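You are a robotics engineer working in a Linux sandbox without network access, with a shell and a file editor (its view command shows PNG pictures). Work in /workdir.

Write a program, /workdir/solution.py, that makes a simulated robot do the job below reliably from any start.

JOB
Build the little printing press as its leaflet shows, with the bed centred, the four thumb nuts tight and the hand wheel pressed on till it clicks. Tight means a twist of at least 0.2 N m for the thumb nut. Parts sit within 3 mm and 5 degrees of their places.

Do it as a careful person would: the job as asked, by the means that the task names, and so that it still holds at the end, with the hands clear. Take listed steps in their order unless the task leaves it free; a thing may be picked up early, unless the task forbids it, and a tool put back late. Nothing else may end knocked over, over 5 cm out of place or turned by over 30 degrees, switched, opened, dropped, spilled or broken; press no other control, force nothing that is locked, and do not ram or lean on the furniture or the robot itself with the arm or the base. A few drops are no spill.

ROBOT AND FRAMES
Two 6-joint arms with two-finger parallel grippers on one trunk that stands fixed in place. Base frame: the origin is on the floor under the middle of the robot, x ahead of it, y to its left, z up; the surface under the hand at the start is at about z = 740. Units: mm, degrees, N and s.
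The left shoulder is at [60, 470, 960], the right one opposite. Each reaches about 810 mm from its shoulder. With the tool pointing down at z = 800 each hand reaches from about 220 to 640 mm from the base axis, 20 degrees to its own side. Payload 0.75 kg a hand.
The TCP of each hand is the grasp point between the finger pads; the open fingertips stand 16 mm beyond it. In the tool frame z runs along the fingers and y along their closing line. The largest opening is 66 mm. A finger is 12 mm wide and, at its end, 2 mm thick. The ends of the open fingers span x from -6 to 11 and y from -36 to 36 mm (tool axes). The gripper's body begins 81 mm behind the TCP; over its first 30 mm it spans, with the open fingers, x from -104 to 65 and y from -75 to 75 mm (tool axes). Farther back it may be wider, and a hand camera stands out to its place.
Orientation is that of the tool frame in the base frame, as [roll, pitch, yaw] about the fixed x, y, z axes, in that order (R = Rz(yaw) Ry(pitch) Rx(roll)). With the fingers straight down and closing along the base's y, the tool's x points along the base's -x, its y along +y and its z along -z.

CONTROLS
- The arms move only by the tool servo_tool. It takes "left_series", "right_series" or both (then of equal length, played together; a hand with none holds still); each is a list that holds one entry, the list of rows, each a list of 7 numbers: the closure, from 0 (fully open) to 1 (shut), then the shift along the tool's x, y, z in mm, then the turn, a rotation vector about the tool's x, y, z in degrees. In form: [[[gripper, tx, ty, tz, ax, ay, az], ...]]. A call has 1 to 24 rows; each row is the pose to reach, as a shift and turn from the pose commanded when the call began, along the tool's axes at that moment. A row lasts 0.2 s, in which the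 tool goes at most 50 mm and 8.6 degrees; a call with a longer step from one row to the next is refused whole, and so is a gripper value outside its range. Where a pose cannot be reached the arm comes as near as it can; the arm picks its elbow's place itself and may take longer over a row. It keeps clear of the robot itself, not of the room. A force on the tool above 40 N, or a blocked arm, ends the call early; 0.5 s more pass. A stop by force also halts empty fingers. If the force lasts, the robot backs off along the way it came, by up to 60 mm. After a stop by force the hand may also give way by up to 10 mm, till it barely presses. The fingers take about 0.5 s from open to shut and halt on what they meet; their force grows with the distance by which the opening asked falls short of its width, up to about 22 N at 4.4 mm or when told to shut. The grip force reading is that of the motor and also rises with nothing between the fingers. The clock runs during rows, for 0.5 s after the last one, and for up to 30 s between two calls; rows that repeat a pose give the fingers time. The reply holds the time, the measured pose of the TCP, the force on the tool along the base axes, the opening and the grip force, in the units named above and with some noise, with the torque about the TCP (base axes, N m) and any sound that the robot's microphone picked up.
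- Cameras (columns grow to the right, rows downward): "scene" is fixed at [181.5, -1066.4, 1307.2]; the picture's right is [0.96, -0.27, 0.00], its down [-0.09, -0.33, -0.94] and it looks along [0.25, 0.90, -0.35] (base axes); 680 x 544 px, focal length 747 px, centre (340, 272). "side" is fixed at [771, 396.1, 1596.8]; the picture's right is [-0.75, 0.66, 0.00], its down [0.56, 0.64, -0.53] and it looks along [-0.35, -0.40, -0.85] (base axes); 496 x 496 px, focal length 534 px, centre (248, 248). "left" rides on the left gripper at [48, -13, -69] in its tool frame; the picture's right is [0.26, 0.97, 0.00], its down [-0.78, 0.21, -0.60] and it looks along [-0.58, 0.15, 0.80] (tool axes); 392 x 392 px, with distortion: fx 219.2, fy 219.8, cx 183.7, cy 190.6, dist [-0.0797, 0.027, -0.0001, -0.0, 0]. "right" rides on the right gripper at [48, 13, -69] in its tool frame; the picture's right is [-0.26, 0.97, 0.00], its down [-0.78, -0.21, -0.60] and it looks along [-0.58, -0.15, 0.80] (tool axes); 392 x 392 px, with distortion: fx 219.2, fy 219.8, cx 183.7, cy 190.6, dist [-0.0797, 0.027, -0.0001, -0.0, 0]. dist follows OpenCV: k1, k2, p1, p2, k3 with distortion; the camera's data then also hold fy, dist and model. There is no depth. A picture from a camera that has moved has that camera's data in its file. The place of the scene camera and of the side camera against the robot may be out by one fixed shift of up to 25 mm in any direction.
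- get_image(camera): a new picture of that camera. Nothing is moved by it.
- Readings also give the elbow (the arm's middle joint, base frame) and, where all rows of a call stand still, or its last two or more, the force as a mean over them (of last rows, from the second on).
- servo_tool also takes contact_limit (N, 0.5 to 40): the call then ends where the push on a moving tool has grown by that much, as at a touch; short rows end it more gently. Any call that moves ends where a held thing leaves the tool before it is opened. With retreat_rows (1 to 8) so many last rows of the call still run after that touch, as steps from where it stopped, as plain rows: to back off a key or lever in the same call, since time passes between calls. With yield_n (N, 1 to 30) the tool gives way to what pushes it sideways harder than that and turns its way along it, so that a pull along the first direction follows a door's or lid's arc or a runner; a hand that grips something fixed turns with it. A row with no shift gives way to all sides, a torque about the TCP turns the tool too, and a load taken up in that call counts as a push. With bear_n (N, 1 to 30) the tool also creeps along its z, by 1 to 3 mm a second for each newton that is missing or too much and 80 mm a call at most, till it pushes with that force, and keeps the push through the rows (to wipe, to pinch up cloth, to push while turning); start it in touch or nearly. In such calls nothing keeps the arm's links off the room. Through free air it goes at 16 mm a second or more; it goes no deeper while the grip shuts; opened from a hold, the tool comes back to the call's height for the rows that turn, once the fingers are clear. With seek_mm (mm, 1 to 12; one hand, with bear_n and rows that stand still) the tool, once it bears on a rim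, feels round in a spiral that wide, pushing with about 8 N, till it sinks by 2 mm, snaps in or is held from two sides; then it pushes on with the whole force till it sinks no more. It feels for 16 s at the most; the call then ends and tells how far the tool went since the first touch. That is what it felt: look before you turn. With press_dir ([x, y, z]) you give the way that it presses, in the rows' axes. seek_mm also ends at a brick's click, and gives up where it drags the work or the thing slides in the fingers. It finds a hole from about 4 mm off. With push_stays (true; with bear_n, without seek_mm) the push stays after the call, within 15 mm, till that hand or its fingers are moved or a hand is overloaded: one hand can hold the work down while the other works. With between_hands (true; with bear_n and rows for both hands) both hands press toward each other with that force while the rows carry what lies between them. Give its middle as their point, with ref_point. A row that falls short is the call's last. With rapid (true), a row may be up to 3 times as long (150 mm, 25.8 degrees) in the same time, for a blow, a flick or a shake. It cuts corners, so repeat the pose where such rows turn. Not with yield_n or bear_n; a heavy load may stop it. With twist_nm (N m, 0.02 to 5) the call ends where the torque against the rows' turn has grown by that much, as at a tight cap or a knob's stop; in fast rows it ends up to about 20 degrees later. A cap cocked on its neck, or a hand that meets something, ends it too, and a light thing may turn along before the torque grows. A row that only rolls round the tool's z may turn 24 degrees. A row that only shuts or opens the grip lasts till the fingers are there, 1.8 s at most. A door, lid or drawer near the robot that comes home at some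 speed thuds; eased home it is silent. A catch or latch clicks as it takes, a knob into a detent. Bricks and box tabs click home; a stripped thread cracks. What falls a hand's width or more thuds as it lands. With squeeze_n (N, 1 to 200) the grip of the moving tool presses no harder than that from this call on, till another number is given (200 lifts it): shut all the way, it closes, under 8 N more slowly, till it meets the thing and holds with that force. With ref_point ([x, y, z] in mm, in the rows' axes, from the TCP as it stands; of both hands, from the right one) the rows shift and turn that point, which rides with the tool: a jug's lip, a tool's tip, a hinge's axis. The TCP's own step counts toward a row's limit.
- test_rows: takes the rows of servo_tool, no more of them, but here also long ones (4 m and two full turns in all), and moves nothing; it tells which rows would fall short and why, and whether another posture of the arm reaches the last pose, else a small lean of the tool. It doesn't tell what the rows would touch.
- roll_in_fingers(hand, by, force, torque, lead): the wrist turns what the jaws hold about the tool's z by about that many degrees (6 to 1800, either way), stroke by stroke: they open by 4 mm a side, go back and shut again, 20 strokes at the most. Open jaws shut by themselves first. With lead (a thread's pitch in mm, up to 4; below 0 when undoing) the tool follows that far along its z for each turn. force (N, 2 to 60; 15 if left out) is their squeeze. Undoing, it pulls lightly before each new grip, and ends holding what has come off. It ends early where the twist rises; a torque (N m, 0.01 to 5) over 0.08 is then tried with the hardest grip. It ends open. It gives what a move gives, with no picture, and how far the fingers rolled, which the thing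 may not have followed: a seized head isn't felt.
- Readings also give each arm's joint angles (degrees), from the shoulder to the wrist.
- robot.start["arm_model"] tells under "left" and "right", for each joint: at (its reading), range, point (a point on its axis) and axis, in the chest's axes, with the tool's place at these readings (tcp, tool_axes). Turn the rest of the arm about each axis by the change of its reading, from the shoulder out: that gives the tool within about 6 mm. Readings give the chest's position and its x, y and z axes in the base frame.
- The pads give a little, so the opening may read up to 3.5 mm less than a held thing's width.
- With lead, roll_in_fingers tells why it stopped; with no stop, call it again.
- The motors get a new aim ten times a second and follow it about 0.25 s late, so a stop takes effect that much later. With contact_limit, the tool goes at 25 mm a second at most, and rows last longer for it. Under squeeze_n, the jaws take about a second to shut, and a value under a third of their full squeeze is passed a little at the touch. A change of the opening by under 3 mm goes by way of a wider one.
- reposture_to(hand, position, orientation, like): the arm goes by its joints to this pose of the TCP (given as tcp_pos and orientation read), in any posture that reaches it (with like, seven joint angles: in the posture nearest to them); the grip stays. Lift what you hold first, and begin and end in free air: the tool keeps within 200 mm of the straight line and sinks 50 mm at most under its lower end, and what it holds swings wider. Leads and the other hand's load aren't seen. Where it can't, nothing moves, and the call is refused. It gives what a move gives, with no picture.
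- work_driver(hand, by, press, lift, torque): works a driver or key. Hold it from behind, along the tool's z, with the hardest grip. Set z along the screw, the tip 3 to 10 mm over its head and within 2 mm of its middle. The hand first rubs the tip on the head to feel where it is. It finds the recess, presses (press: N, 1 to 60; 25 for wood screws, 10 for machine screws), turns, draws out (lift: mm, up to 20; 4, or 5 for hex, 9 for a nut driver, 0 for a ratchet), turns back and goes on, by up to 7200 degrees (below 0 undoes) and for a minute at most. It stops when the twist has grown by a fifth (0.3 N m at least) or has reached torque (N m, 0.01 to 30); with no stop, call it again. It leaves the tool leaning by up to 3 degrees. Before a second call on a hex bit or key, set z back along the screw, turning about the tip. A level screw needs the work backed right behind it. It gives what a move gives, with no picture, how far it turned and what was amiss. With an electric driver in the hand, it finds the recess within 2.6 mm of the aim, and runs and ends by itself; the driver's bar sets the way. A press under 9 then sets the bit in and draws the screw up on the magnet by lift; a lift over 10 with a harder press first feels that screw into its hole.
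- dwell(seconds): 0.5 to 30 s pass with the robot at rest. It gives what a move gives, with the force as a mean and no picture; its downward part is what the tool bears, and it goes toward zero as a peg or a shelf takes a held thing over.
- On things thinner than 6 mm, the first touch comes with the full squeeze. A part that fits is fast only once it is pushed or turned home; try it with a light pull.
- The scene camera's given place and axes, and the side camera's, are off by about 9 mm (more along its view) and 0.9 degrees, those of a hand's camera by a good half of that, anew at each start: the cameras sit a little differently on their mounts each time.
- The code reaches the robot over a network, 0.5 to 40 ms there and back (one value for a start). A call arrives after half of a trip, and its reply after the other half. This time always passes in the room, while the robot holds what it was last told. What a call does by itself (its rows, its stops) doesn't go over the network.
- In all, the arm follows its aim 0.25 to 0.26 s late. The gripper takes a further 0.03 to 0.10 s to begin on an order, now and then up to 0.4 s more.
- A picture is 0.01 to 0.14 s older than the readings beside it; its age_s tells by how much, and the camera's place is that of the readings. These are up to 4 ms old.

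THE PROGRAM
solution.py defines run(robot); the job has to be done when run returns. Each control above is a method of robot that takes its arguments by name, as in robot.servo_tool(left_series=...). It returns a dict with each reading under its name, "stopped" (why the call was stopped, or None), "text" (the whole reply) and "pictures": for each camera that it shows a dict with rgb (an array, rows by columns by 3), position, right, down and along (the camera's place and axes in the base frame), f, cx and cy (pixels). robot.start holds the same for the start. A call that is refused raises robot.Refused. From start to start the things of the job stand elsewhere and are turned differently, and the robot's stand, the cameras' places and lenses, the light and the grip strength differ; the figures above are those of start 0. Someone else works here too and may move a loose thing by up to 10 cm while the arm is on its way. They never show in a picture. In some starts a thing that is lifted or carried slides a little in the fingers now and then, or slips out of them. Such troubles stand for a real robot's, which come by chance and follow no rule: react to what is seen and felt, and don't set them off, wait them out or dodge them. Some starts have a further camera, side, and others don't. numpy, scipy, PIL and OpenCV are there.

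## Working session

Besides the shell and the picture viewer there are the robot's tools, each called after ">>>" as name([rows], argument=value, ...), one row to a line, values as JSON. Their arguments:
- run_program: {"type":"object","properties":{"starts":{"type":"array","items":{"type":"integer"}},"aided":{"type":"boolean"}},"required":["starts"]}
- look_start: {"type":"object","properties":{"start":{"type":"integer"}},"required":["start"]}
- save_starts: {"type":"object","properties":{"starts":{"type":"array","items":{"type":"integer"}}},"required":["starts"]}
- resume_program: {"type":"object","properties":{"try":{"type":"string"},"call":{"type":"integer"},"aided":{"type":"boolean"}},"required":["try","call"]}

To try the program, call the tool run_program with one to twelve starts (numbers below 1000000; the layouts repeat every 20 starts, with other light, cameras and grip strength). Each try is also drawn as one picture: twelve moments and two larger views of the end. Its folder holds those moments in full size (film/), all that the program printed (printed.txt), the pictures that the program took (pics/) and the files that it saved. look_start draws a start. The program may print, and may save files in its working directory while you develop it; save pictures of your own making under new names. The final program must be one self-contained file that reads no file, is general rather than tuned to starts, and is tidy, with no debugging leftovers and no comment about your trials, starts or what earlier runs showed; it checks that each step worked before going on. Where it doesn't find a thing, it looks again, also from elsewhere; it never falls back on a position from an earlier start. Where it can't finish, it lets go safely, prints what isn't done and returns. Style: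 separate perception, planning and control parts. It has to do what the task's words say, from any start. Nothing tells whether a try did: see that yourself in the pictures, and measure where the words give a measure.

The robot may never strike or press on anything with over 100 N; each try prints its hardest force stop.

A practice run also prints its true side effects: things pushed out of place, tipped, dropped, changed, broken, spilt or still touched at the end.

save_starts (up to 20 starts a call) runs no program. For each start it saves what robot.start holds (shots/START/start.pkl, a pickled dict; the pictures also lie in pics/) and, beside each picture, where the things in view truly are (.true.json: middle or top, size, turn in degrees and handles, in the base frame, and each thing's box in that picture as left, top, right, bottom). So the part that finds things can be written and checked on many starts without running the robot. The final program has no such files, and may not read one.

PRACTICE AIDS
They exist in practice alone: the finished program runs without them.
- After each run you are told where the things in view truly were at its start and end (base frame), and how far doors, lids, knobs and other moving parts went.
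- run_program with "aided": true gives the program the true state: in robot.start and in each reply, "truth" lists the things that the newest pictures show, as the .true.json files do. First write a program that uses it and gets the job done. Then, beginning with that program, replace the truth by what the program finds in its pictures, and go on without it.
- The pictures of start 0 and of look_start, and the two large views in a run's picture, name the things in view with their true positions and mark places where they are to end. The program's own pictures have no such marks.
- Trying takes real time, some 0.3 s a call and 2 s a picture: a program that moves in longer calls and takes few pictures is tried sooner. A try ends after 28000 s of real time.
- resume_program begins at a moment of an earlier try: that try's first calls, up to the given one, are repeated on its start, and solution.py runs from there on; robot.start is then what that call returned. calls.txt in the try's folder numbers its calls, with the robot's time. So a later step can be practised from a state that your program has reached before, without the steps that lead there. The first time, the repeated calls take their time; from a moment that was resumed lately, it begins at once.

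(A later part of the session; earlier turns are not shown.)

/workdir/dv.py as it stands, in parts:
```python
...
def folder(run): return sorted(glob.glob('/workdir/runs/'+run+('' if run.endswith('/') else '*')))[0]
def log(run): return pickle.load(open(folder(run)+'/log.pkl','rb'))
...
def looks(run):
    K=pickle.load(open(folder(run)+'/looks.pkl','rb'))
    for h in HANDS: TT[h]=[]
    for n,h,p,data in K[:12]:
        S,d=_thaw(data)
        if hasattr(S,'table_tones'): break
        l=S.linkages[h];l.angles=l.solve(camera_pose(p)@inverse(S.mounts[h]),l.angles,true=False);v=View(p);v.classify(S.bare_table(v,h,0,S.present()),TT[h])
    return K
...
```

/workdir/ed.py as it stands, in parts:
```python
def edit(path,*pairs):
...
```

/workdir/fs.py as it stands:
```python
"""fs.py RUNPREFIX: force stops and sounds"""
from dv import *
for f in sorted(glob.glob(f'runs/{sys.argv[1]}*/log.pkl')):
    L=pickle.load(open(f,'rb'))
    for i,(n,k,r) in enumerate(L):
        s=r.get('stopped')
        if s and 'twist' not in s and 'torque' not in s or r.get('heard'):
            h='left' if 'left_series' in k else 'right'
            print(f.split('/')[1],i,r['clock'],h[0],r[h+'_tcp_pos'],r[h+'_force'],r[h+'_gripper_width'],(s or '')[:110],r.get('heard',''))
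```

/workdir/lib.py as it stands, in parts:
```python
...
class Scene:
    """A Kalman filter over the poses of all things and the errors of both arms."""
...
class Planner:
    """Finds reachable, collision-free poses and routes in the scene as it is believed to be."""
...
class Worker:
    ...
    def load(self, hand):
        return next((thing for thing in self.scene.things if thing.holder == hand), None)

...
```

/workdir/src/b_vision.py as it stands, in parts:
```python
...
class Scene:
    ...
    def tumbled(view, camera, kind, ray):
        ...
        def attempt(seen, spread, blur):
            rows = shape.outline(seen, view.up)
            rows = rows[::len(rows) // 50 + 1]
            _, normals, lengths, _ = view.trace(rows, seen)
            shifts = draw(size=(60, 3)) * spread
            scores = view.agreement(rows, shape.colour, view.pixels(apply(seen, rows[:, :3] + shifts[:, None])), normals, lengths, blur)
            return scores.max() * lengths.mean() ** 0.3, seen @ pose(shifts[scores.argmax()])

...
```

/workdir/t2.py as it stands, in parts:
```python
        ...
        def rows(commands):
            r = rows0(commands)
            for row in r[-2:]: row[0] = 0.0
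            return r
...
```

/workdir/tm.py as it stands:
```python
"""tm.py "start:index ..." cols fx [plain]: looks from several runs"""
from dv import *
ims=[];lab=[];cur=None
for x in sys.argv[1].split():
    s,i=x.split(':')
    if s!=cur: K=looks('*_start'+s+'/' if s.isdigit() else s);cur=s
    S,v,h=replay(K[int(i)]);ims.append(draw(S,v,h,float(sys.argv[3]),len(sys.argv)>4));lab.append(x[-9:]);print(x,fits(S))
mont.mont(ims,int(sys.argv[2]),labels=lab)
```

>>> run_program(starts=[90,91,92,93,94,95,96,97,98,99,100,101])

```text
start 90: the program ran to its end; ended at 1663 s after 528 calls; force stops 0; side effects: none; picture: runs/026_start90/film.png
truly, at the start (base frame, mm): press base middle [574.0, 39.0, 801.0], turned -79.0 degrees; black saddle block middle [434.0, 170.0, 752.0], turned -93.0 degrees; white spacer block middle [413.0, 252.0, 762.0], turned -96.0 degrees; red clamp block middle [407.0, 297.0, 751.0], turned -96.0 degrees; bed rest middle [378.0, 354.0, 763.0], turned -10.0 degrees; black saddle block middle [468.0, -103.0, 752.0], turned -86.0 degrees; white spacer block middle [358.0, -75.0, 762.0], turned -110.0 degrees; red clamp block middle [401.0, -227.0, 751.0], turned -65.0 degrees; bed rest middle [508.0, -293.0, 763.0], turned -3.0 degrees; black roller middle [614.0, -150.0, 762.0], turned 180.0 degrees; silver roller middle [678.0, -171.0, 762.0], turned 180.0 degrees; press bed middle [630.0, 293.0, 746.0], turned 7.0 degrees; thumb nut middle [417.0, 67.0, 747.0], turned 91.0 degrees; thumb nut middle [553.0, 204.0, 747.0], turned 118.0 degrees; thumb nut middle [563.0, -92.0, 747.0], turned 107.0 degrees; thumb nut middle [437.0, -150.0, 747.0], turned 79.0 degrees
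truly, at the end (base frame, mm): press base middle [320.0, 5.0, 801.0], turned -102.0 degrees; black saddle block middle [333.0, 64.0, 767.0], turned 77.0 degrees; white spacer block middle [413.0, 252.0, 762.0], turned -96.0 degrees; red clamp block middle [407.0, 297.0, 751.0], turned -96.0 degrees; bed rest middle [377.0, -7.0, 778.0], turned 79.0 degrees; black saddle block middle [307.0, -53.0, 767.0], turned -103.0 degrees; white spacer block middle [269.0, -233.0, 762.0], turned -40.0 degrees; red clamp block middle [401.0, -227.0, 751.0], turned -65.0 degrees; bed rest middle [331.0, -31.0, 796.0], turned 34.0 degrees; black roller middle [319.0, 5.0, 779.0], turned -13.0 degrees; silver roller middle [678.0, -171.0, 762.0], turned 180.0 degrees; press bed middle [630.0, 293.0, 746.0], turned 7.0 degrees; thumb nut middle [264.0, 230.0, 747.0], turned 86.0 degrees; thumb nut middle [553.0, 204.0, 747.0], turned 118.0 degrees; thumb nut middle [563.0, -92.0, 747.0], turned 107.0 degrees; thumb nut middle [437.0, -150.0, 747.0], turned 79.0 degrees
from 0
D saddle [382 104 894]; D black roller [445 -26 871]; D rest [297  10 904]; GAVE UP 4 the rest is not where it was
clock 1663.3 real 2810

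start 91: the program ran to its end; ended at 1509 s after 874 calls; force stops 0; side effects: none; picture: runs/026_start91/film.png
truly, at the start (base frame, mm): press base middle [571.0, 45.0, 801.0], turned -77.0 degrees; black saddle block middle [430.0, 204.0, 752.0], turned -83.0 degrees; white spacer block middle [357.0, 142.0, 762.0], turned -104.0 degrees; red clamp block middle [409.0, 288.0, 751.0], turned -116.0 degrees; bed rest middle [469.0, 408.0, 763.0], turned -29.0 degrees; black saddle block middle [365.0, 10.0, 752.0], turned -71.0 degrees; white spacer block middle [383.0, -143.0, 762.0], turned -121.0 degrees; red clamp block middle [511.0, -177.0, 751.0], turned -82.0 degrees; bed rest middle [472.0, -293.0, 763.0], turned -16.0 degrees; black roller middle [614.0, -150.0, 762.0], turned 180.0 degrees; silver roller middle [678.0, -171.0, 762.0], turned 180.0 degrees; press bed middle [650.0, 256.0, 746.0], turned -5.0 degrees; thumb nut middle [502.0, 226.0, 747.0], turned 96.0 degrees; thumb nut middle [554.0, 260.0, 747.0], turned 113.0 degrees; thumb nut middle [558.0, -87.0, 747.0], turned 70.0 degrees; thumb nut middle [503.0, -129.0, 747.0], turned 96.0 degrees
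truly, at the end (base frame, mm): press base middle [335.0, 10.0, 801.0], turned -100.0 degrees; black saddle block middle [345.0, 70.0, 767.0], turned -99.0 degrees; white spacer block middle [345.0, 70.0, 801.0], turned -100.0 degrees; red clamp block middle [345.0, 70.0, 835.0], turned -100.0 degrees; bed rest middle [392.0, 1.0, 778.0], turned 80.0 degrees; black saddle block middle [324.0, -48.0, 767.0], turned -100.0 degrees; white spacer block middle [324.0, -48.0, 801.0], turned -100.0 degrees; red clamp block middle [324.0, -48.0, 835.0], turned -99.0 degrees; bed rest middle [278.0, 21.0, 778.0], turned 81.0 degrees; black roller middle [335.0, 11.0, 779.0], turned -10.0 degrees; silver roller middle [331.0, -10.0, 824.0], turned -10.0 degrees; press bed middle [334.0, 12.0, 801.0], turned 80.0 degrees; thumb nut middle [711.0, 64.0, 753.0], turned 174.0 degrees; thumb nut middle [368.0, 166.0, 747.0], turned -94.0 degrees; thumb nut middle [522.0, -73.0, 747.0], turned 70.0 degrees; thumb nut middle [504.0, -130.0, 747.0], turned 100.0 degrees
from 7
D spacer [289 221 803]; D nut [278 234 784]; D bed [499 150 884]; D silver roller [585 -89 825]; D clamp [389 -90 890]; D nut [360  66 892]; D nut [362  67 851]; D nut [378  41 850]; D nut [405   7 848]; D nut [365 125 871]; D nut [365  55 866]; GAVE UP 11 the nut does not sit at its place
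clock 1509.0 real 2775

start 92: the program ran to its end; ended at 102 s after 56 calls; force stops 0; side effects: none; picture: runs/026_start92/film.png
truly, at the start (base frame, mm): press base middle [571.0, 43.0, 801.0], turned -82.0 degrees; black saddle block middle [453.0, 175.0, 752.0], turned -88.0 degrees; white spacer block middle [475.0, 238.0, 762.0], turned -80.0 degrees; red clamp block middle [370.0, 222.0, 751.0], turned -76.0 degrees; bed rest middle [564.0, 401.0, 763.0], turned 3.0 degrees; black saddle block middle [497.0, -142.0, 752.0], turned -91.0 degrees; white spacer block middle [331.0, -89.0, 762.0], turned -114.0 degrees; red clamp block middle [460.0, -191.0, 751.0], turned -102.0 degrees; bed rest middle [376.0, -262.0, 763.0], turned -31.0 degrees; black roller middle [614.0, -150.0, 762.0], turned 180.0 degrees; silver roller middle [678.0, -171.0, 762.0], turned 180.0 degrees; press bed middle [645.0, 282.0, 746.0], turned -12.0 degrees; thumb nut middle [424.0, 130.0, 747.0], turned 92.0 degrees; thumb nut middle [548.0, 193.0, 747.0], turned 91.0 degrees; thumb nut middle [530.0, -83.0, 747.0], turned 99.0 degrees; thumb nut middle [430.0, -20.0, 747.0], turned 122.0 degrees
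truly, at the end (base frame, mm): press base middle [571.0, 43.0, 801.0], turned -82.0 degrees; black saddle block middle [394.0, 189.0, 752.0], turned -85.0 degrees; white spacer block middle [475.0, 238.0, 762.0], turned -80.0 degrees; red clamp block middle [370.0, 222.0, 751.0], turned -76.0 degrees; bed rest middle [564.0, 401.0, 763.0], turned 3.0 degrees; black saddle block middle [497.0, -142.0, 752.0], turned -91.0 degrees; white spacer block middle [247.0, -223.0, 762.0], turned -40.0 degrees; red clamp block middle [460.0, -191.0, 751.0], turned -102.0 degrees; bed rest middle [376.0, -262.0, 763.0], turned -31.0 degrees; black roller middle [614.0, -150.0, 762.0], turned 180.0 degrees; silver roller middle [678.0, -171.0, 762.0], turned 180.0 degrees; press bed middle [645.0, 282.0, 746.0], turned -12.0 degrees; thumb nut middle [424.0, 130.0, 747.0], turned 92.0 degrees; thumb nut middle [548.0, 193.0, 747.0], turned 91.0 degrees; thumb nut middle [530.0, -83.0, 747.0], turned 99.0 degrees; thumb nut middle [430.0, -20.0, 747.0], turned 122.0 degrees
from 5
, view.pixels(apply(seen, rows[:, :3] + shifts[:, None])), normals, lengths, blur)
  File "solution.py", line 571, in agreement
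    score = 0.15 * blur * score + sample(self.creases(blur), places) @ (weights / weights.sum())
                                  ~~~~~~^^^^^^^^^^^^^^^^^^^^^^^^^^^^
  File "solution.py", line 466, in sample
    return cv2.remap(image, places[..., 0], places[..., 1], cv2.INTER_LINEAR, borderMode=cv2.BORDER_REPLICATE)
           ~~~~~~~~~^^^^^^^^^^^^^^^^^^^^^^^^^^^^^^^^^^^^^^^^^^^^^^^^^^^^^^^^^^^^^^^^^^^^^^^^^^^^^^^^^^^^^^^^^^
cv2.error: OpenCV(4.12.0) /io/opencv/modules/imgproc/src/imgwarp.cpp:1703: error: (-215:Assertion failed) !_map1.empty() in function 'remap'


clock 101.6 real 239

start 93: the program ran to its end; ended at 1262 s after 776 calls; force stops 0; side effects: none; picture: runs/026_start93/film.png
truly, at the start (base frame, mm): press base middle [560.0, 50.0, 801.0], turned -90.0 degrees; black saddle block middle [481.0, 237.0, 752.0], turned -60.0 degrees; white spacer block middle [377.0, 124.0, 762.0], turned -67.0 degrees; red clamp block middle [442.0, 297.0, 751.0], turned -81.0 degrees; bed rest middle [399.0, 371.0, 763.0], turned 34.0 degrees; black saddle block middle [434.0, -82.0, 752.0], turned -81.0 degrees; white spacer block middle [324.0, -49.0, 762.0], turned -96.0 degrees; red clamp block middle [433.0, -239.0, 751.0], turned -111.0 degrees; bed rest middle [551.0, -311.0, 763.0], turned -21.0 degrees; black roller middle [614.0, -150.0, 762.0], turned 180.0 degrees; silver roller middle [678.0, -171.0, 762.0], turned 180.0 degrees; press bed middle [622.0, 269.0, 746.0], turned 9.0 degrees; thumb nut middle [530.0, 173.0, 747.0], turned 81.0 degrees; thumb nut middle [550.0, 262.0, 747.0], turned 92.0 degrees; thumb nut middle [563.0, -85.0, 747.0], turned 73.0 degrees; thumb nut middle [480.0, -142.0, 747.0], turned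 70.0 degrees
truly, at the end (base frame, mm): press base middle [325.0, 13.0, 801.0], turned -99.0 degrees; black saddle block middle [336.0, 72.0, 767.0], turned -100.0 degrees; white spacer block middle [336.0, 73.0, 801.0], turned 80.0 degrees; red clamp block middle [336.0, 72.0, 835.0], turned -100.0 degrees; bed rest middle [383.0, 4.0, 778.0], turned 81.0 degrees; black saddle block middle [316.0, -45.0, 767.0], turned -99.0 degrees; white spacer block middle [316.0, -46.0, 801.0], turned 81.0 degrees; red clamp block middle [316.0, -45.0, 835.0], turned -99.0 degrees; bed rest middle [269.0, 22.0, 778.0], turned 81.0 degrees; black roller middle [326.0, 14.0, 779.0], turned 171.0 degrees; silver roller middle [322.0, -6.0, 823.0], turned -10.0 degrees; press bed middle [326.0, 13.0, 801.0], turned 81.0 degrees; thumb nut middle [363.0, 68.0, 853.0], turned 35.0 degrees; thumb nut middle [404.0, 94.0, 754.0], turned 2.0 degrees; thumb nut middle [563.0, -85.0, 747.0], turned 73.0 degrees; thumb nut middle [481.0, -144.0, 747.0], turned 71.0 degrees
from 0
D black roller [ 613 -152  796]; D spacer [335  72 905]; D spacer [313 -51 907]; D bed [620 270 860]; D silver roller [327  10 913]; D clamp [443 296 787]; D nut [484 166 853]; D nut [417 102 883]; D wheel [ 555 -231  807]; BUILT
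clock 1262.3 real 2304

start 94: the program ran to its end; ended at 1048 s after 754 calls; force stops 0; side effects: none; picture: runs/026_start94/film.png
truly, at the start (base frame, mm): press base middle [549.0, 64.0, 801.0], turned -82.0 degrees; black saddle block middle [399.0, 119.0, 752.0], turned -90.0 degrees; white spacer block middle [426.0, 261.0, 762.0], turned -84.0 degrees; red clamp block middle [449.0, 196.0, 751.0], turned -86.0 degrees; bed rest middle [472.0, 394.0, 763.0], turned 8.0 degrees; black saddle block middle [460.0, -71.0, 752.0], turned -78.0 degrees; white spacer block middle [348.0, -37.0, 762.0], turned -120.0 degrees; red clamp block middle [442.0, -221.0, 751.0], turned -99.0 degrees; bed rest middle [448.0, -142.0, 763.0], turned -10.0 degrees; black roller middle [614.0, -150.0, 762.0], turned 180.0 degrees; silver roller middle [678.0, -171.0, 762.0], turned 180.0 degrees; press bed middle [655.0, 263.0, 746.0], turned -5.0 degrees; thumb nut middle [562.0, 200.0, 747.0], turned 98.0 degrees; thumb nut middle [570.0, 270.0, 747.0], turned 108.0 degrees; thumb nut middle [534.0, -91.0, 747.0], turned 99.0 degrees; thumb nut middle [532.0, -183.0, 747.0], turned 65.0 degrees
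truly, at the end (base frame, mm): press base middle [320.0, 7.0, 801.0], turned -101.0 degrees; black saddle block middle [332.0, 65.0, 767.0], turned -101.0 degrees; white spacer block middle [331.0, 66.0, 801.0], turned -101.0 degrees; red clamp block middle [332.0, 65.0, 835.0], turned -101.0 degrees; bed rest middle [377.0, -5.0, 778.0], turned 79.0 degrees; black saddle block middle [308.0, -53.0, 767.0], turned -101.0 degrees; white spacer block middle [309.0, -53.0, 801.0], turned -101.0 degrees; red clamp block middle [309.0, -52.0, 835.0], turned -101.0 degrees; bed rest middle [263.0, 18.0, 778.0], turned 79.0 degrees; black roller middle [320.0, 7.0, 779.0], turned -11.0 degrees; silver roller middle [316.0, -13.0, 824.0], turned -11.0 degrees; press bed middle [322.0, 6.0, 801.0], turned 79.0 degrees; thumb nut middle [359.0, 60.0, 853.0], turned 52.0 degrees; thumb nut middle [330.0, 170.0, 747.0], turned 88.0 degrees; thumb nut middle [527.0, -90.0, 747.0], turned 98.0 degrees; thumb nut middle [528.0, -185.0, 747.0], turned 62.0 degrees
from 5
D spacer [430 271 798]; D spacer [417 220 867]; D bed [523 185 882]; D silver roller [545 -38 848]; D clamp [ 450 -217  787]; D nut [274 236 786]; D wheel [ 305 -123  905]; BUILT
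clock 1047.7 real 1914

start 95: the program ran to its end; ended at 987 s after 694 calls; force stops 0; side effects: none; picture: runs/026_start95/film.png
truly, at the start (base frame, mm): press base middle [544.0, 56.0, 801.0], turned -80.0 degrees; black saddle block middle [386.0, 80.0, 752.0], turned -91.0 degrees; white spacer block middle [326.0, 152.0, 762.0], turned -58.0 degrees; red clamp block middle [388.0, 242.0, 751.0], turned -113.0 degrees; bed rest middle [466.0, 376.0, 763.0], turned -16.0 degrees; black saddle block middle [391.0, -14.0, 752.0], turned -118.0 degrees; white spacer block middle [430.0, -129.0, 762.0], turned -99.0 degrees; red clamp block middle [451.0, -220.0, 751.0], turned -111.0 degrees; bed rest middle [394.0, -291.0, 763.0], turned -16.0 degrees; black roller middle [614.0, -150.0, 762.0], turned 180.0 degrees; silver roller middle [678.0, -171.0, 762.0], turned 180.0 degrees; press bed middle [657.0, 247.0, 746.0], turned -8.0 degrees; thumb nut middle [532.0, 188.0, 747.0], turned 87.0 degrees; thumb nut middle [491.0, 237.0, 747.0], turned 120.0 degrees; thumb nut middle [528.0, -69.0, 747.0], turned 79.0 degrees; thumb nut middle [559.0, -183.0, 747.0], turned 78.0 degrees
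truly, at the end (base frame, mm): press base middle [315.0, 1.0, 801.0], turned -102.0 degrees; black saddle block middle [327.0, 61.0, 767.0], turned -102.0 degrees; white spacer block middle [328.0, 60.0, 801.0], turned -102.0 degrees; red clamp block middle [328.0, 60.0, 835.0], turned -102.0 degrees; bed rest middle [372.0, -11.0, 778.0], turned 78.0 degrees; black saddle block middle [303.0, -57.0, 767.0], turned -102.0 degrees; white spacer block middle [303.0, -58.0, 801.0], turned -102.0 degrees; red clamp block middle [303.0, -57.0, 835.0], turned -102.0 degrees; bed rest middle [259.0, 14.0, 778.0], turned 78.0 degrees; black roller middle [316.0, 3.0, 779.0], turned 168.0 degrees; silver roller middle [312.0, -18.0, 824.0], turned 168.0 degrees; press bed middle [316.0, 0.0, 801.0], turned 78.0 degrees; thumb nut middle [267.0, 225.0, 747.0], turned 60.0 degrees; thumb nut middle [355.0, 54.0, 853.0], turned 78.0 degrees; thumb nut middle [236.0, -166.0, 747.0], turned -52.0 degrees; thumb nut middle [559.0, -183.0, 747.0], turned 78.0 degrees
from 9
D spacer [333 161 799]; D clamp [348  91 892]; D clamp [ 393 -126  887]; D nut [289 321 785]; D wheel [ 485 -166  841]; BUILT
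clock 987.5 real 1706

start 96: the program ran to its end; ended at 1968 s after 1046 calls; force stops 0; side effects: none; picture: runs/026_start96/film.png
truly, at the start (base frame, mm): press base middle [533.0, 50.0, 801.0], turned -77.0 degrees; black saddle block middle [355.0, 100.0, 752.0], turned -60.0 degrees; white spacer block middle [328.0, 185.0, 762.0], turned -55.0 degrees; red clamp block middle [419.0, 312.0, 751.0], turned -69.0 degrees; bed rest middle [442.0, 244.0, 763.0], turned 36.0 degrees; black saddle block middle [438.0, -130.0, 752.0], turned -66.0 degrees; white spacer block middle [345.0, -31.0, 762.0], turned -86.0 degrees; red clamp block middle [414.0, -210.0, 751.0], turned -103.0 degrees; bed rest middle [478.0, -312.0, 763.0], turned 10.0 degrees; black roller middle [614.0, -150.0, 762.0], turned 180.0 degrees; silver roller middle [678.0, -171.0, 762.0], turned 180.0 degrees; press bed middle [621.0, 259.0, 746.0], turned 1.0 degrees; thumb nut middle [533.0, 177.0, 747.0], turned 81.0 degrees; thumb nut middle [554.0, 244.0, 747.0], turned 71.0 degrees; thumb nut middle [535.0, -87.0, 747.0], turned 95.0 degrees; thumb nut middle [555.0, -157.0, 747.0], turned 99.0 degrees
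truly, at the end (base frame, mm): press base middle [318.0, 32.0, 801.0], turned -105.0 degrees; black saddle block middle [335.0, 90.0, 767.0], turned -105.0 degrees; white spacer block middle [334.0, 90.0, 801.0], turned -106.0 degrees; red clamp block middle [334.0, 90.0, 835.0], turned -106.0 degrees; bed rest middle [373.0, 16.0, 778.0], turned 75.0 degrees; black saddle block middle [302.0, -26.0, 767.0], turned -105.0 degrees; white spacer block middle [302.0, -26.0, 801.0], turned -106.0 degrees; red clamp block middle [302.0, -26.0, 835.0], turned 74.0 degrees; bed rest middle [262.0, 47.0, 778.0], turned 75.0 degrees; black roller middle [318.0, 31.0, 779.0], turned -16.0 degrees; silver roller middle [313.0, 14.0, 824.0], turned 164.0 degrees; press bed middle [316.0, 32.0, 801.0], turned 74.0 degrees; thumb nut middle [361.0, 82.0, 853.0], turned 30.0 degrees; thumb nut middle [412.0, 104.0, 747.0], turned 47.0 degrees; thumb nut middle [535.0, -87.0, 747.0], turned 95.0 degrees; thumb nut middle [555.0, -157.0, 747.0], turned 99.0 degrees
from 9
D clamp [315 -47 895]; D nut [373  67 888]; D wheel [ 303 -121  909]; GAVE UP 15 the wheel has shifted in the fingers
clock 1967.8 real 3395

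start 97: the program ran to its end; ended at 110 s after 52 calls; force stops 0; side effects: none; picture: runs/026_start97/film.png
truly, at the start (base frame, mm): press base middle [498.0, 52.0, 801.0], turned -78.0 degrees; black saddle block middle [437.0, 174.0, 752.0], turned -91.0 degrees; white spacer block middle [332.0, 166.0, 762.0], turned -94.0 degrees; red clamp block middle [509.0, 345.0, 751.0], turned -64.0 degrees; bed rest middle [357.0, 293.0, 763.0], turned 19.0 degrees; black saddle block middle [457.0, -80.0, 752.0], turned -85.0 degrees; white spacer block middle [476.0, -140.0, 762.0], turned -105.0 degrees; red clamp block middle [387.0, -204.0, 751.0], turned -62.0 degrees; bed rest middle [390.0, -266.0, 763.0], turned 5.0 degrees; black roller middle [614.0, -150.0, 762.0], turned 180.0 degrees; silver roller middle [678.0, -171.0, 762.0], turned 180.0 degrees; press bed middle [653.0, 286.0, 746.0], turned -5.0 degrees; thumb nut middle [485.0, 228.0, 747.0], turned 64.0 degrees; thumb nut middle [633.0, 157.0, 747.0], turned 90.0 degrees; thumb nut middle [531.0, -77.0, 747.0], turned 84.0 degrees; thumb nut middle [553.0, -146.0, 747.0], turned 81.0 degrees
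truly, at the end (base frame, mm): press base middle [498.0, 52.0, 801.0], turned -78.0 degrees; black saddle block middle [437.0, 174.0, 752.0], turned -91.0 degrees; white spacer block middle [332.0, 166.0, 762.0], turned -94.0 degrees; red clamp block middle [509.0, 345.0, 751.0], turned -64.0 degrees; bed rest middle [357.0, 293.0, 763.0], turned 19.0 degrees; black saddle block middle [457.0, -80.0, 752.0], turned -85.0 degrees; white spacer block middle [476.0, -140.0, 762.0], turned -105.0 degrees; red clamp block middle [387.0, -204.0, 751.0], turned -62.0 degrees; bed rest middle [390.0, -266.0, 763.0], turned 5.0 degrees; black roller middle [614.0, -150.0, 762.0], turned 180.0 degrees; silver roller middle [678.0, -171.0, 762.0], turned 180.0 degrees; press bed middle [653.0, 286.0, 746.0], turned -5.0 degrees; thumb nut middle [485.0, 228.0, 747.0], turned 64.0 degrees; thumb nut middle [633.0, 157.0, 747.0], turned 90.0 degrees; thumb nut middle [531.0, -77.0, 747.0], turned 84.0 degrees; thumb nut middle [553.0, -146.0, 747.0], turned 81.0 degrees
from 9
, view.pixels(apply(seen, rows[:, :3] + shifts[:, None])), normals, lengths, blur)
  File "solution.py", line 571, in agreement
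    score = 0.15 * blur * score + sample(self.creases(blur), places) @ (weights / weights.sum())
                                  ~~~~~~^^^^^^^^^^^^^^^^^^^^^^^^^^^^
  File "solution.py", line 466, in sample
    return cv2.remap(image, places[..., 0], places[..., 1], cv2.INTER_LINEAR, borderMode=cv2.BORDER_REPLICATE)
           ~~~~~~~~~^^^^^^^^^^^^^^^^^^^^^^^^^^^^^^^^^^^^^^^^^^^^^^^^^^^^^^^^^^^^^^^^^^^^^^^^^^^^^^^^^^^^^^^^^^
cv2.error: OpenCV(4.12.0) /io/opencv/modules/imgproc/src/imgwarp.cpp:1703: error: (-215:Assertion failed) !_map1.empty() in function 'remap'


clock 109.5 real 243

start 98: the program ran to its end; ended at 1305 s after 874 calls; force stops 0; side effects: none; picture: runs/026_start98/film.png
truly, at the start (base frame, mm): press base middle [567.0, 50.0, 801.0], turned -74.0 degrees; black saddle block middle [400.0, 191.0, 752.0], turned -105.0 degrees; white spacer block middle [330.0, 114.0, 762.0], turned -129.0 degrees; red clamp block middle [387.0, 319.0, 751.0], turned -105.0 degrees; bed rest middle [483.0, 356.0, 763.0], turned -25.0 degrees; black saddle block middle [382.0, -38.0, 752.0], turned -104.0 degrees; white spacer block middle [403.0, -147.0, 762.0], turned -115.0 degrees; red clamp block middle [458.0, -240.0, 751.0], turned -101.0 degrees; bed rest middle [494.0, -297.0, 763.0], turned 11.0 degrees; black roller middle [614.0, -150.0, 762.0], turned 180.0 degrees; silver roller middle [678.0, -171.0, 762.0], turned 180.0 degrees; press bed middle [633.0, 276.0, 746.0], turned 8.0 degrees; thumb nut middle [532.0, 178.0, 747.0], turned 91.0 degrees; thumb nut middle [466.0, 256.0, 747.0], turned 114.0 degrees; thumb nut middle [559.0, -94.0, 747.0], turned 93.0 degrees; thumb nut middle [495.0, -136.0, 747.0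], turned 89.0 degrees
truly, at the end (base frame, mm): press base middle [334.0, 16.0, 801.0], turned -101.0 degrees; black saddle block middle [346.0, 75.0, 767.0], turned -101.0 degrees; white spacer block middle [346.0, 75.0, 801.0], turned -101.0 degrees; red clamp block middle [347.0, 74.0, 835.0], turned -101.0 degrees; bed rest middle [392.0, 5.0, 778.0], turned -101.0 degrees; black saddle block middle [323.0, -43.0, 767.0], turned -101.0 degrees; white spacer block middle [323.0, -43.0, 801.0], turned -101.0 degrees; red clamp block middle [323.0, -42.0, 835.0], turned -101.0 degrees; bed rest middle [277.0, 27.0, 778.0], turned 79.0 degrees; black roller middle [335.0, 16.0, 779.0], turned 169.0 degrees; silver roller middle [331.0, -4.0, 824.0], turned -12.0 degrees; press bed middle [333.0, 15.0, 801.0], turned 79.0 degrees; thumb nut middle [374.0, 69.0, 853.0], turned 51.0 degrees; thumb nut middle [403.0, 108.0, 747.0], turned 85.0 degrees; thumb nut middle [561.0, -95.0, 747.0], turned 94.0 degrees; thumb nut middle [494.0, -137.0, 747.0], turned 87.0 degrees
from 0
D saddle [396 188 874]; D black roller [354   2 897]; D rest [390   3 904]; D spacer [340  68 905]; D bed [628 275 766]; D silver roller [486 -27 859]; D clamp [384 314 788]; D nut [374  70 889]; D wheel [ 384 -136  889]; BUILT
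clock 1304.9 real 2288

start 99: the program ran to its end; ended at 639 s after 426 calls; force stops 0; side effects: none; picture: runs/026_start99/film.png
truly, at the start (base frame, mm): press base middle [574.0, 48.0, 801.0], turned -82.0 degrees; black saddle block middle [398.0, 205.0, 752.0], turned -114.0 degrees; white spacer block middle [381.0, 130.0, 762.0], turned -102.0 degrees; red clamp block middle [497.0, 318.0, 751.0], turned -66.0 degrees; bed rest middle [344.0, 289.0, 763.0], turned -11.0 degrees; black saddle block middle [454.0, -91.0, 752.0], turned -78.0 degrees; white spacer block middle [355.0, -76.0, 762.0], turned -111.0 degrees; red clamp block middle [436.0, -154.0, 751.0], turned -94.0 degrees; bed rest middle [522.0, -309.0, 763.0], turned 8.0 degrees; black roller middle [614.0, -150.0, 762.0], turned 180.0 degrees; silver roller middle [678.0, -171.0, 762.0], turned 180.0 degrees; press bed middle [643.0, 252.0, 746.0], turned -17.0 degrees; thumb nut middle [431.0, 77.0, 747.0], turned 93.0 degrees; thumb nut middle [482.0, 236.0, 747.0], turned 111.0 degrees; thumb nut middle [540.0, -93.0, 747.0], turned 96.0 degrees; thumb nut middle [561.0, -160.0, 747.0], turned 97.0 degrees
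truly, at the end (base frame, mm): press base middle [319.0, 6.0, 801.0], turned -100.0 degrees; black saddle block middle [330.0, 66.0, 767.0], turned -100.0 degrees; white spacer block middle [330.0, 66.0, 801.0], turned -100.0 degrees; red clamp block middle [271.0, 229.0, 751.0], turned -141.0 degrees; bed rest middle [377.0, -4.0, 778.0], turned 80.0 degrees; black saddle block middle [309.0, -52.0, 767.0], turned -100.0 degrees; white spacer block middle [309.0, -52.0, 801.0], turned -100.0 degrees; red clamp block middle [436.0, -154.0, 751.0], turned -94.0 degrees; bed rest middle [262.0, 16.0, 778.0], turned 80.0 degrees; black roller middle [319.0, 8.0, 779.0], turned -10.0 degrees; silver roller middle [678.0, -171.0, 762.0], turned 180.0 degrees; press bed middle [574.0, 281.0, 746.0], turned 2.0 degrees; thumb nut middle [327.0, 379.0, 747.0], turned 121.0 degrees; thumb nut middle [482.0, 236.0, 747.0], turned 111.0 degrees; thumb nut middle [540.0, -93.0, 747.0], turned 96.0 degrees; thumb nut middle [561.0, -160.0, 747.0], turned 97.0 degrees
from 5
D spacer [ 301 -156  894]; D bed [585 287 780]; , view.pixels(apply(seen, rows[:, :3] + shifts[:, None])), normals, lengths, blur)
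  File "solution.py", line 571, in agreement
    score = 0.15 * blur * score + sample(self.creases(blur), places) @ (weights / weights.sum())
                                  ~~~~~~^^^^^^^^^^^^^^^^^^^^^^^^^^^^
  File "solution.py", line 466, in sample
    return cv2.remap(image, places[..., 0], places[..., 1], cv2.INTER_LINEAR, borderMode=cv2.BORDER_REPLICATE)
           ~~~~~~~~~^^^^^^^^^^^^^^^^^^^^^^^^^^^^^^^^^^^^^^^^^^^^^^^^^^^^^^^^^^^^^^^^^^^^^^^^^^^^^^^^^^^^^^^^^^
cv2.error: OpenCV(4.12.0) /io/opencv/modules/imgproc/src/imgwarp.cpp:1703: error: (-215:Assertion failed) !_map1.empty() in function 'remap'


clock 638.8 real 1138

start 100: the program ran to its end; ended at 1171 s after 691 calls; force stops 0; side effects: none; picture: runs/026_start100/film.png
truly, at the start (base frame, mm): press base middle [568.0, 43.0, 801.0], turned -83.0 degrees; black saddle block middle [352.0, 134.0, 752.0], turned -99.0 degrees; white spacer block middle [348.0, 201.0, 762.0], turned -64.0 degrees; red clamp block middle [459.0, 213.0, 751.0], turned -86.0 degrees; bed rest middle [361.0, 318.0, 763.0], turned -7.0 degrees; black saddle block middle [398.0, -75.0, 752.0], turned -55.0 degrees; white spacer block middle [422.0, -150.0, 762.0], turned -91.0 degrees; red clamp block middle [464.0, -225.0, 751.0], turned -85.0 degrees; bed rest middle [527.0, -287.0, 763.0], turned -30.0 degrees; black roller middle [614.0, -150.0, 762.0], turned 180.0 degrees; silver roller middle [678.0, -171.0, 762.0], turned 180.0 degrees; press bed middle [628.0, 251.0, 746.0], turned -16.0 degrees; thumb nut middle [435.0, 73.0, 747.0], turned 68.0 degrees; thumb nut middle [533.0, 273.0, 747.0], turned 91.0 degrees; thumb nut middle [561.0, -79.0, 747.0], turned 84.0 degrees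; thumb nut middle [556.0, -130.0, 747.0], turned 108.0 degrees
truly, at the end (base frame, mm): press base middle [332.0, 15.0, 801.0], turned -101.0 degrees; black saddle block middle [343.0, 74.0, 767.0], turned -102.0 degrees; white spacer block middle [343.0, 74.0, 801.0], turned -101.0 degrees; red clamp block middle [282.0, 235.0, 751.0], turned -140.0 degrees; bed rest middle [388.0, 4.0, 778.0], turned 78.0 degrees; black saddle block middle [320.0, -44.0, 767.0], turned -101.0 degrees; white spacer block middle [320.0, -44.0, 801.0], turned -101.0 degrees; red clamp block middle [464.0, -225.0, 751.0], turned -85.0 degrees; bed rest middle [275.0, 27.0, 778.0], turned 79.0 degrees; black roller middle [331.0, 14.0, 779.0], turned -11.0 degrees; silver roller middle [678.0, -171.0, 762.0], turned 180.0 degrees; press bed middle [374.0, -3.0, 804.0], turned 70.0 degrees; thumb nut middle [325.0, 403.0, 747.0], turned 108.0 degrees; thumb nut middle [339.0, 298.0, 747.0], turned 90.0 degrees; thumb nut middle [354.0, -268.0, 747.0], turned 39.0 degrees; thumb nut middle [556.0, -130.0, 747.0], turned 108.0 degrees
from 7
D bed [333  16 892]; GAVE UP 7 a bed is not to be found
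clock 1171.1 real 1703

start 101: the program ran to its end; ended at 2301 s after 1268 calls; force stops 0; side effects: press nut10 is still touched; picture: runs/026_start101/film.png
truly, at the start (base frame, mm): press base middle [563.0, 63.0, 801.0], turned -91.0 degrees; black saddle block middle [352.0, 65.0, 752.0], turned -72.0 degrees; white spacer block middle [408.0, 132.0, 762.0], turned -85.0 degrees; red clamp block middle [505.0, 323.0, 751.0], turned -95.0 degrees; bed rest middle [418.0, 233.0, 763.0], turned -6.0 degrees; black saddle block middle [367.0, -62.0, 752.0], turned -89.0 degrees; white spacer block middle [469.0, -133.0, 762.0], turned -105.0 degrees; red clamp block middle [387.0, -202.0, 751.0], turned -106.0 degrees; bed rest middle [481.0, -316.0, 763.0], turned -26.0 degrees; black roller middle [614.0, -150.0, 762.0], turned -180.0 degrees; silver roller middle [678.0, -170.0, 762.0], turned 180.0 degrees; press bed middle [630.0, 266.0, 746.0], turned 7.0 degrees; thumb nut middle [534.0, 192.0, 747.0], turned 95.0 degrees; thumb nut middle [552.0, 266.0, 747.0], turned 70.0 degrees; thumb nut middle [554.0, -60.0, 747.0], turned 105.0 degrees; thumb nut middle [553.0, -185.0, 747.0], turned 99.0 degrees
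truly, at the end (base frame, mm): press base middle [326.0, 18.0, 801.0], turned -98.0 degrees; black saddle block middle [334.0, 77.0, 767.0], turned -98.0 degrees; white spacer block middle [335.0, 77.0, 801.0], turned -98.0 degrees; red clamp block middle [335.0, 76.0, 835.0], turned -98.0 degrees; bed rest middle [383.0, 9.0, 778.0], turned 82.0 degrees; black saddle block middle [317.0, -42.0, 767.0], turned -98.0 degrees; white spacer block middle [318.0, -42.0, 801.0], turned -98.0 degrees; red clamp block middle [317.0, -42.0, 835.0], turned -98.0 degrees; bed rest middle [269.0, 26.0, 778.0], turned 82.0 degrees; black roller middle [326.0, 17.0, 779.0], turned -8.0 degrees; silver roller middle [323.0, -3.0, 824.0], turned -8.0 degrees; press bed middle [323.0, 18.0, 801.0], turned 83.0 degrees; thumb nut middle [363.0, 73.0, 853.0], turned -9.0 degrees; thumb nut middle [326.0, 114.0, 747.0], turned -29.0 degrees; thumb nut middle [307.0, -253.0, 748.0], turned -66.0 degrees; thumb nut middle [553.0, -185.0, 747.0], turned 99.0 degrees
from 7
D bed [522 124 873]; D silver roller [380  10 894]; D clamp [357  92 890]; D nut [472 153 852]; D nut [363  68 865]; D wheel [ 304 -121  907]; ~~~~~^^^^^^^^^^^^^^^^^^^^^^^^^^^^^^^^^^^
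  File "solution.py", line 1363, in play
    stopped = self.send({arm: (arm.rows(batch[:, i]), batch[-1, i]) for i, arm in enumerate(arms)}, **options)
  File "solution.py", line 1370, in send
    reply = self.call("servo_tool", **options, **{arm.hand + "_series": [rows] for arm, (rows, _) in moves.items()})
  File "solution.py", line 1343, in call
    self.reply = getattr(self.robot, control)(**arguments)
                 ~~~~~~~~~~~~~~~~~~~~~~~~~~~~^^^^^^^^^^^^^
  File "solution.py", line 2271, in call
    if r.get("clock", 0) > CAP: raise RuntimeError("time cap")
                                ^^^^^^^^^^^^^^^^^^^^^^^^^^^^^^
RuntimeError: time cap

clock 2299.8 real 3983
```

```bash
cd /workdir
for s in 90 91 96 100 101; do echo "--- $s"; grep -E "TROUBLE|DROPPED|^pick|ARMED" runs/026_start$s/notes.txt | tail -$([ $s = 100 ] && echo 6 || echo 26) | cut -c1-110; done
```

```text
--- 90
pick left nut [425.8  71.6 746.9] tilt 0 26 25.2 113.4
pick left saddle [443.5 175.3 751.8] tilt 0 20 18.6 181.3
ARMED saddle {'in': 'sweep', 'share': 0.5684833247832384}
TROUBLE let go on purpose 185.8
DROPPED saddle [382.2 104.2 894.5]
pick left saddle [419.6 102.1 751.6] tilt 16 20 19.2 212.9
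pick right saddle [ 320.  -320.7  752. ] tilt 0 20 19.3 424.3
pick right black roller [ 623.9 -146.2  761.2] tilt 24 32 31.1 465.4
ARMED black roller {'in': 'sweep', 'share': 0.5107952347993193}
TROUBLE let go on purpose 470.4
DROPPED black roller [445.5 -25.7 871.3]
pick right black roller [462.4 -69.4 754.9] tilt 1 32 30.7 494.5
pick left rest [387.7 360.6 763. ] tilt 0 20 18.9 525.7
pick right rest [ 517.7 -289.   762.7] tilt 0 20 19.1 565.1
ARMED rest {'in': 'sweep', 'share': 0.8256357065782723}
TROUBLE let go on purpose 572.7
DROPPED rest [296.6  10.4 903.7]
TROUBLE the rest is not where it was 827.4
TROUBLE the rest is not where it was 925.4
TROUBLE the rest is not where it was 998.4
TROUBLE the rest is not where it was 1130.6
TROUBLE the rest is not where it was 1214.1
TROUBLE the rest is not where it was 1300.0
TROUBLE the rest is not where it was 1487.8
TROUBLE the rest is not where it was 1555.1
TROUBLE the rest is not where it was 1628.4
--- 91
DROPPED clamp [389.4 -90.  890.3]
pick right clamp [ 447.2 -137.   750.9] tilt 0 20 19.4 919.7
pick left nut [260.3 234.7 747.2] tilt 0 26 25.5 958.9
ARMED nut {'in': 'sweep', 'share': 0.8986616391033536}
TROUBLE let go on purpose 963.9
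DROPPED nut [360.2  66.  891.7]
pick left nut [290.2 155.  752.8] tilt 48 26 25.6 999.2
pick left nut [354.6 248.2 746.1] tilt 0 26 25.3 1023.6
DROPPED nut [361.8  67.1 850.5]
TROUBLE the fingers did not close on the nut 1068.7
DROPPED nut [378.3  41.  849.8]
TROUBLE the fingers did not close on the nut 1152.6
TROUBLE the nut is no longer where it was 1189.3
DROPPED nut [405.1   7.5 848.3]
TROUBLE the fingers did not close on the nut 1242.4
pick left nut [413.1  -9.5 850.6] tilt 33 26 27.1 1275.4
TROUBLE the left arm cannot reach [413.  -7. 896.] 1292.7
pick left nut [322.7 234.2 746.1] tilt 0 26 25.7 1360.4
TROUBLE a part slipped out of the fingers 1365.0
DROPPED nut [364.6 125.1 870.8]
pick left nut [316.3 223.  746.1] tilt 0 26 25.5 1396.1
TROUBLE the nut does not sit at its place 1425.1
DROPPED nut [364.7  54.9 865.6]
TROUBLE the fingers did not close on the nut 1436.6
pick left nut [311.9 189.  746.2] tilt 0 26 25.2 1472.8
TROUBLE the nut does not sit at its place 1501.4
--- 96
TROUBLE let go on purpose 555.2
DROPPED clamp [315.  -47.  895.5]
pick right clamp [ 355.7 -164.   751. ] tilt 40 20 19.0 605.5
pick right clamp [ 349.  -215.6  780. ] tilt 48 20 19.3 633.2
pick right clamp [ 349.1 -215.5  751.1] tilt 8 20 19.3 658.6
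pick left nut [563.4 247.5 747. ] tilt 0 26 26.1 691.0
ARMED nut {'in': 'sweep', 'share': 0.8338650818321549}
TROUBLE let go on purpose 696.0
DROPPED nut [372.6  66.7 888.4]
pick left nut [542.5 178.9 747.1] tilt 0 26 25.3 721.5
pick right wheel [ 561.6 -229.1  773. ] tilt 6 54 53.1 900.2
ARMED wheel {'in': 'sweep', 'share': 0.9453890752993537}
TROUBLE let go on purpose 905.1
DROPPED wheel [ 302.6 -120.8  908.7]
TROUBLE the fingers do not get down about the wheel 924.0
TROUBLE the fingers do not get down about the wheel 931.5
TROUBLE the wheel is not where it was 937.0
pick right wheel [ 244.3 -106.2  768.4] tilt 12 54 53.5 963.2
TROUBLE the wheel does not sit at its place 1011.1
TROUBLE the wheel is not where it was 1021.2
pick right wheel [291.9 -80.1 766.4] tilt 20 54 55.0 1044.4
TROUBLE the wheel does not sit at its place 1211.1
TROUBLE the wheel is not where it was 1226.6
TROUBLE a wheel is not to be found 1883.8
pick right wheel [311.3 -84.1 751.9] tilt 42 54 54.2 1933.0
TROUBLE the wheel has shifted in the fingers 1945.1
--- 100
pick left bed [565.4 267.5 745. ] tilt 0 58 57.6 534.9
ARMED bed {'in': 'sweep', 'share': 0.8807389818651392}
TROUBLE let go on purpose 541.5
DROPPED bed [332.9  15.6 892.1]
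TROUBLE a bed is not to be found 852.3
TROUBLE a bed is not to be found 1166.7
--- 101
pick right nut [ 304.2 -257.8  746.7] tilt 10 26 25.2 1521.7
pick right nut [ 305.7 -258.   746.7] tilt 10 26 24.8 1554.2
pick right nut [ 306.1 -258.4  746.7] tilt 10 26 25.0 1585.1
pick right nut [ 305.8 -258.3  746.7] tilt 10 26 25.5 1619.4
TROUBLE no hand gets a grasp on the wheel 1629.2
pick right nut [ 304.6 -259.8  747. ] tilt 10 26 25.3 1657.6
pick right nut [ 307.  -257.9  746.7] tilt 10 26 25.2 1688.0
pick right nut [ 303.  -259.8  746.7] tilt 10 26 25.3 1718.9
pick right nut [ 304.9 -260.3  746.8] tilt 10 26 25.3 1750.0
pick right nut [ 303.8 -259.5  746.8] tilt 10 26 25.2 1779.9
pick right nut [ 305.4 -259.8  746.7] tilt 10 26 25.1 1810.7
TROUBLE no hand gets a grasp on the wheel 1820.0
pick right nut [ 305.8 -259.   746.9] tilt 0 26 25.3 1848.5
pick right nut [ 305.5 -258.4  746.8] tilt 0 26 25.2 1883.1
pick right nut [ 304.6 -260.2  747. ] tilt 0 26 25.2 1917.2
pick right nut [ 306.4 -257.6  746.9] tilt 0 26 25.6 1955.0
pick right nut [ 304.8 -259.6  747.1] tilt 0 26 25.4 1994.1
pick right nut [ 307.2 -257.2  746.9] tilt 0 26 25.3 2034.8
TROUBLE no hand gets a grasp on the wheel 2044.5
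pick right nut [ 303.7 -260.6  747.1] tilt 32 26 25.4 2081.8
pick right nut [ 303.8 -260.   747.2] tilt 32 26 25.4 2122.0
pick right nut [ 305.8 -259.6  747.1] tilt 32 26 25.3 2159.5
pick right nut [ 304.2 -260.5  747.1] tilt 32 26 25.5 2194.1
pick right nut [ 304.3 -259.9  747.1] tilt 32 26 25.3 2232.1
pick right nut [ 306.2 -259.   747. ] tilt 32 26 25.3 2264.6
TROUBLE no hand gets a grasp on the wheel 2273.9
```

```bash
cd /workdir && for s in 92 93 94 95 97 98 99; do echo "--- $s: $(grep -E "TROUBLE" runs/026_start$s/notes.txt | grep -v purpose | cut -c9-70 | tr '\n' '|')"; done; python fs.py 026 | grep -v "left the tool" | cut -c1-130
```

```text
--- 92: 
--- 93: a part slipped out of the fingers 1055.4|
--- 94: a part slipped out of the fingers 399.5|
--- 95: a part slipped out of the fingers 61.9|
--- 97: the saddle is not where it was 52.2|the saddle is not where it was 65.3|the saddle is not where it was 80.3|the saddle is not where it was 95.8|
--- 98: the bed does not sit at its place 804.2|
--- 99: the saddle is not where it was 123.9|
026_start101 333 492.4 l [519.4, 126.2, 886.7] [22.4, -16.4, -0.8] 65.9  thud
026_start101 370 550.3 r [377.0, 15.9, 906.9] [11.6, 18.2, -2.3] 66.0  thud
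026_start101 422 720.9 l [361.5, 92.6, 908.1] [-10.1, 12.4, -0.6] 65.8  thud
026_start101 660 1054.6 r [307.3, -115.3, 919.9] [8.7, 13.8, -0.6] 66.3  thud
026_start90 113 185.8 l [376.4, 103.2, 908.2] [1.1, -2.0, -6.2] 65.9  thud
026_start90 318 470.4 r [427.8, -29.8, 885.5] [11.2, 19.4, -3.3] 66.1  thud
026_start91 373 556.2 l [502.2, 159.0, 896.9] [16.4, -13.8, -1.9] 66.0  thud
026_start91 509 897.0 r [392.0, -76.7, 908.1] [-8.0, -10.0, -0.6] 65.7  thud
026_start91 558 963.9 l [368.6, 69.2, 905.5] [-7.8, 12.1, -1.1] 65.5  thud
026_start91 706 1241.5 l [433.7, 24.1, 864.4] [-2.0, 2.4, 0.2] 42.5 stopped in row 1 (left hand): the arm was blocked (hand on som
026_start91 810 1409.8 l [373.9, 57.4, 873.0] [-0.2, -0.2, 4.7] 36.3  thud
026_start93 347 543.9 r [313.8, -47.5, 931.2] [-6.7, -12.5, -3.1] 66.2  thud
026_start93 628 1034.4 l [483.2, 161.3, 865.3] [15.9, -12.1, -4.3] 65.8  thud
026_start93 768 1251.7 r [305.1, -86.9, 834.4] [2.5, -3.9, -0.3] 53.2  snap
026_start94 426 586.0 l [516.4, 184.1, 898.8] [22.8, -13.0, 0.5] 65.8  thud
026_start94 682 970.0 r [301.4, -122.6, 917.1] [8.0, 11.2, -1.9] 65.9  thud
026_start94 746 1037.9 r [295.0, -98.0, 843.6] [-4.2, -8.7, -2.6] 53.6  snap
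026_start95 467 672.3 l [340.5, 88.1, 909.3] [-8.3, 11.8, -1.2] 66.3  thud
026_start95 507 724.8 r [387.7, -130.6, 902.6] [-8.6, -9.6, -1.3] 66.1  thud
026_start95 686 976.0 r [286.3, -114.6, 835.0] [3.3, 0.4, -2.5] 53.7  snap
026_start96 476 696.0 l [367.9, 68.8, 900.3] [12.2, -16.1, -2.2] 65.8  thud
026_start96 617 905.1 r [299.5, -124.3, 920.3] [8.1, 11.3, -2.5] 65.9  thud
026_start98 165 262.3 r [342.7, -4.2, 905.0] [5.9, 18.8, -3.1] 65.9  thud
026_start98 208 335.2 l [392.0, 6.0, 926.4] [-14.6, 20.8, -4.8] 65.6  thud
026_start98 721 1081.3 l [375.7, 69.4, 900.5] [-10.8, 13.6, -1.3] 65.1  thud
026_start98 838 1261.3 r [384.6, -126.3, 900.8] [12.1, 11.4, -1.0] 65.7  thud
026_start98 866 1294.7 r [312.0, -90.5, 839.5] [-0.6, -4.4, 0.6] 53.3  snap
026_start99 346 534.0 r [295.1, -163.4, 920.7] [-7.3, -9.2, -1.0] 65.7  thud
```

```bash
cd /workdir && cat > ix.py <<'E'
"""ix.py START t0 t1: looks between two clock times"""
from dv import *
s=sys.argv[1];s='*_start'+s+'/' if s.isdigit() else s
K=pickle.load(open(folder(s)+'/looks.pkl','rb'));L=log(s);c=np.maximum.accumulate([r.get('clock',0) or 0 for n,k,r in L])
print(' '.join(f'{i}{k[1][0]}@{c[k[0]]:.0f}' for i,k in enumerate(K) if float(sys.argv[2])<=c[k[0]]<=float(sys.argv[3])))
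E
cat > e_.py <<'E'
from ed import edit
edit('src/b_vision.py',
('''            rows = rows[::len(rows) // 50 + 1]
''','''            rows = rows[::len(rows) // 50 + 1]
            if len(rows) < 6:
                return -1, seen
'''))
E
python e_.py; ./mk.sh t2.py; python ix.py 97 30 110; python ix.py 92 30 110;  python tm.py "97:11 97:12 97:13 97:14 97:15 97:16 97:17 97:18" 4 1 | cut -c1-200
```

```text
7r@36 8r@39 9r@42 10r@45 11r@47 12r@52 13r@58 14r@65 15r@71 16r@80 17r@87 18r@96 19r@102 20r@110
7r@34 8r@37 9r@40 10r@43 11r@46 12r@50 13r@55 14r@62 15r@66 16r@71 17r@73 18r@79 19r@84 20r@89 21l@98 22l@102
97:11 clamp:0.98/0.75 rest:0.97/0.60 silver:0.75/0.25 black :0.82/0.46 wheel:0.76/0.72
97:12 base:0.58/0.66 nut:0.88/0.84 spacer:0.95/0.43 nut:0.84/0.85 silver:0.83/0.34 black :0.89/0.32
97:13 base:0.92/0.78 nut:0.95/0.75 bed:0.94/0.58 clamp:0.83/0.85 nut:0.83/0.83 spacer:0.99/0.68 saddle:0.96/0.34
97:14 base:0.71/0.68 nut:0.88/0.85 spacer:0.98/0.49 nut:0.83/0.85 silver:0.85/0.35 black :0.89/0.27
97:15 base:0.93/0.78 nut:1.00/0.74 bed:0.95/0.57 clamp:0.82/0.83 nut:0.87/0.83 spacer:0.99/0.68 saddle:0.96/0.32
97:16 base:0.71/0.71 nut:0.88/0.84 spacer:0.98/0.52 nut:0.83/0.85 silver:0.88/0.38 black :0.81/0.29
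97:17 base:0.94/0.77 nut:0.84/0.80 bed:0.92/0.58 clamp:0.86/0.84 nut:0.86/0.83 spacer:0.98/0.67 saddle:0.96/0.32
97:18 base:0.64/0.69 nut:0.92/0.85 spacer:0.98/0.52 nut:0.89/0.85 silver:0.86/0.36 black :0.91/0.33
```

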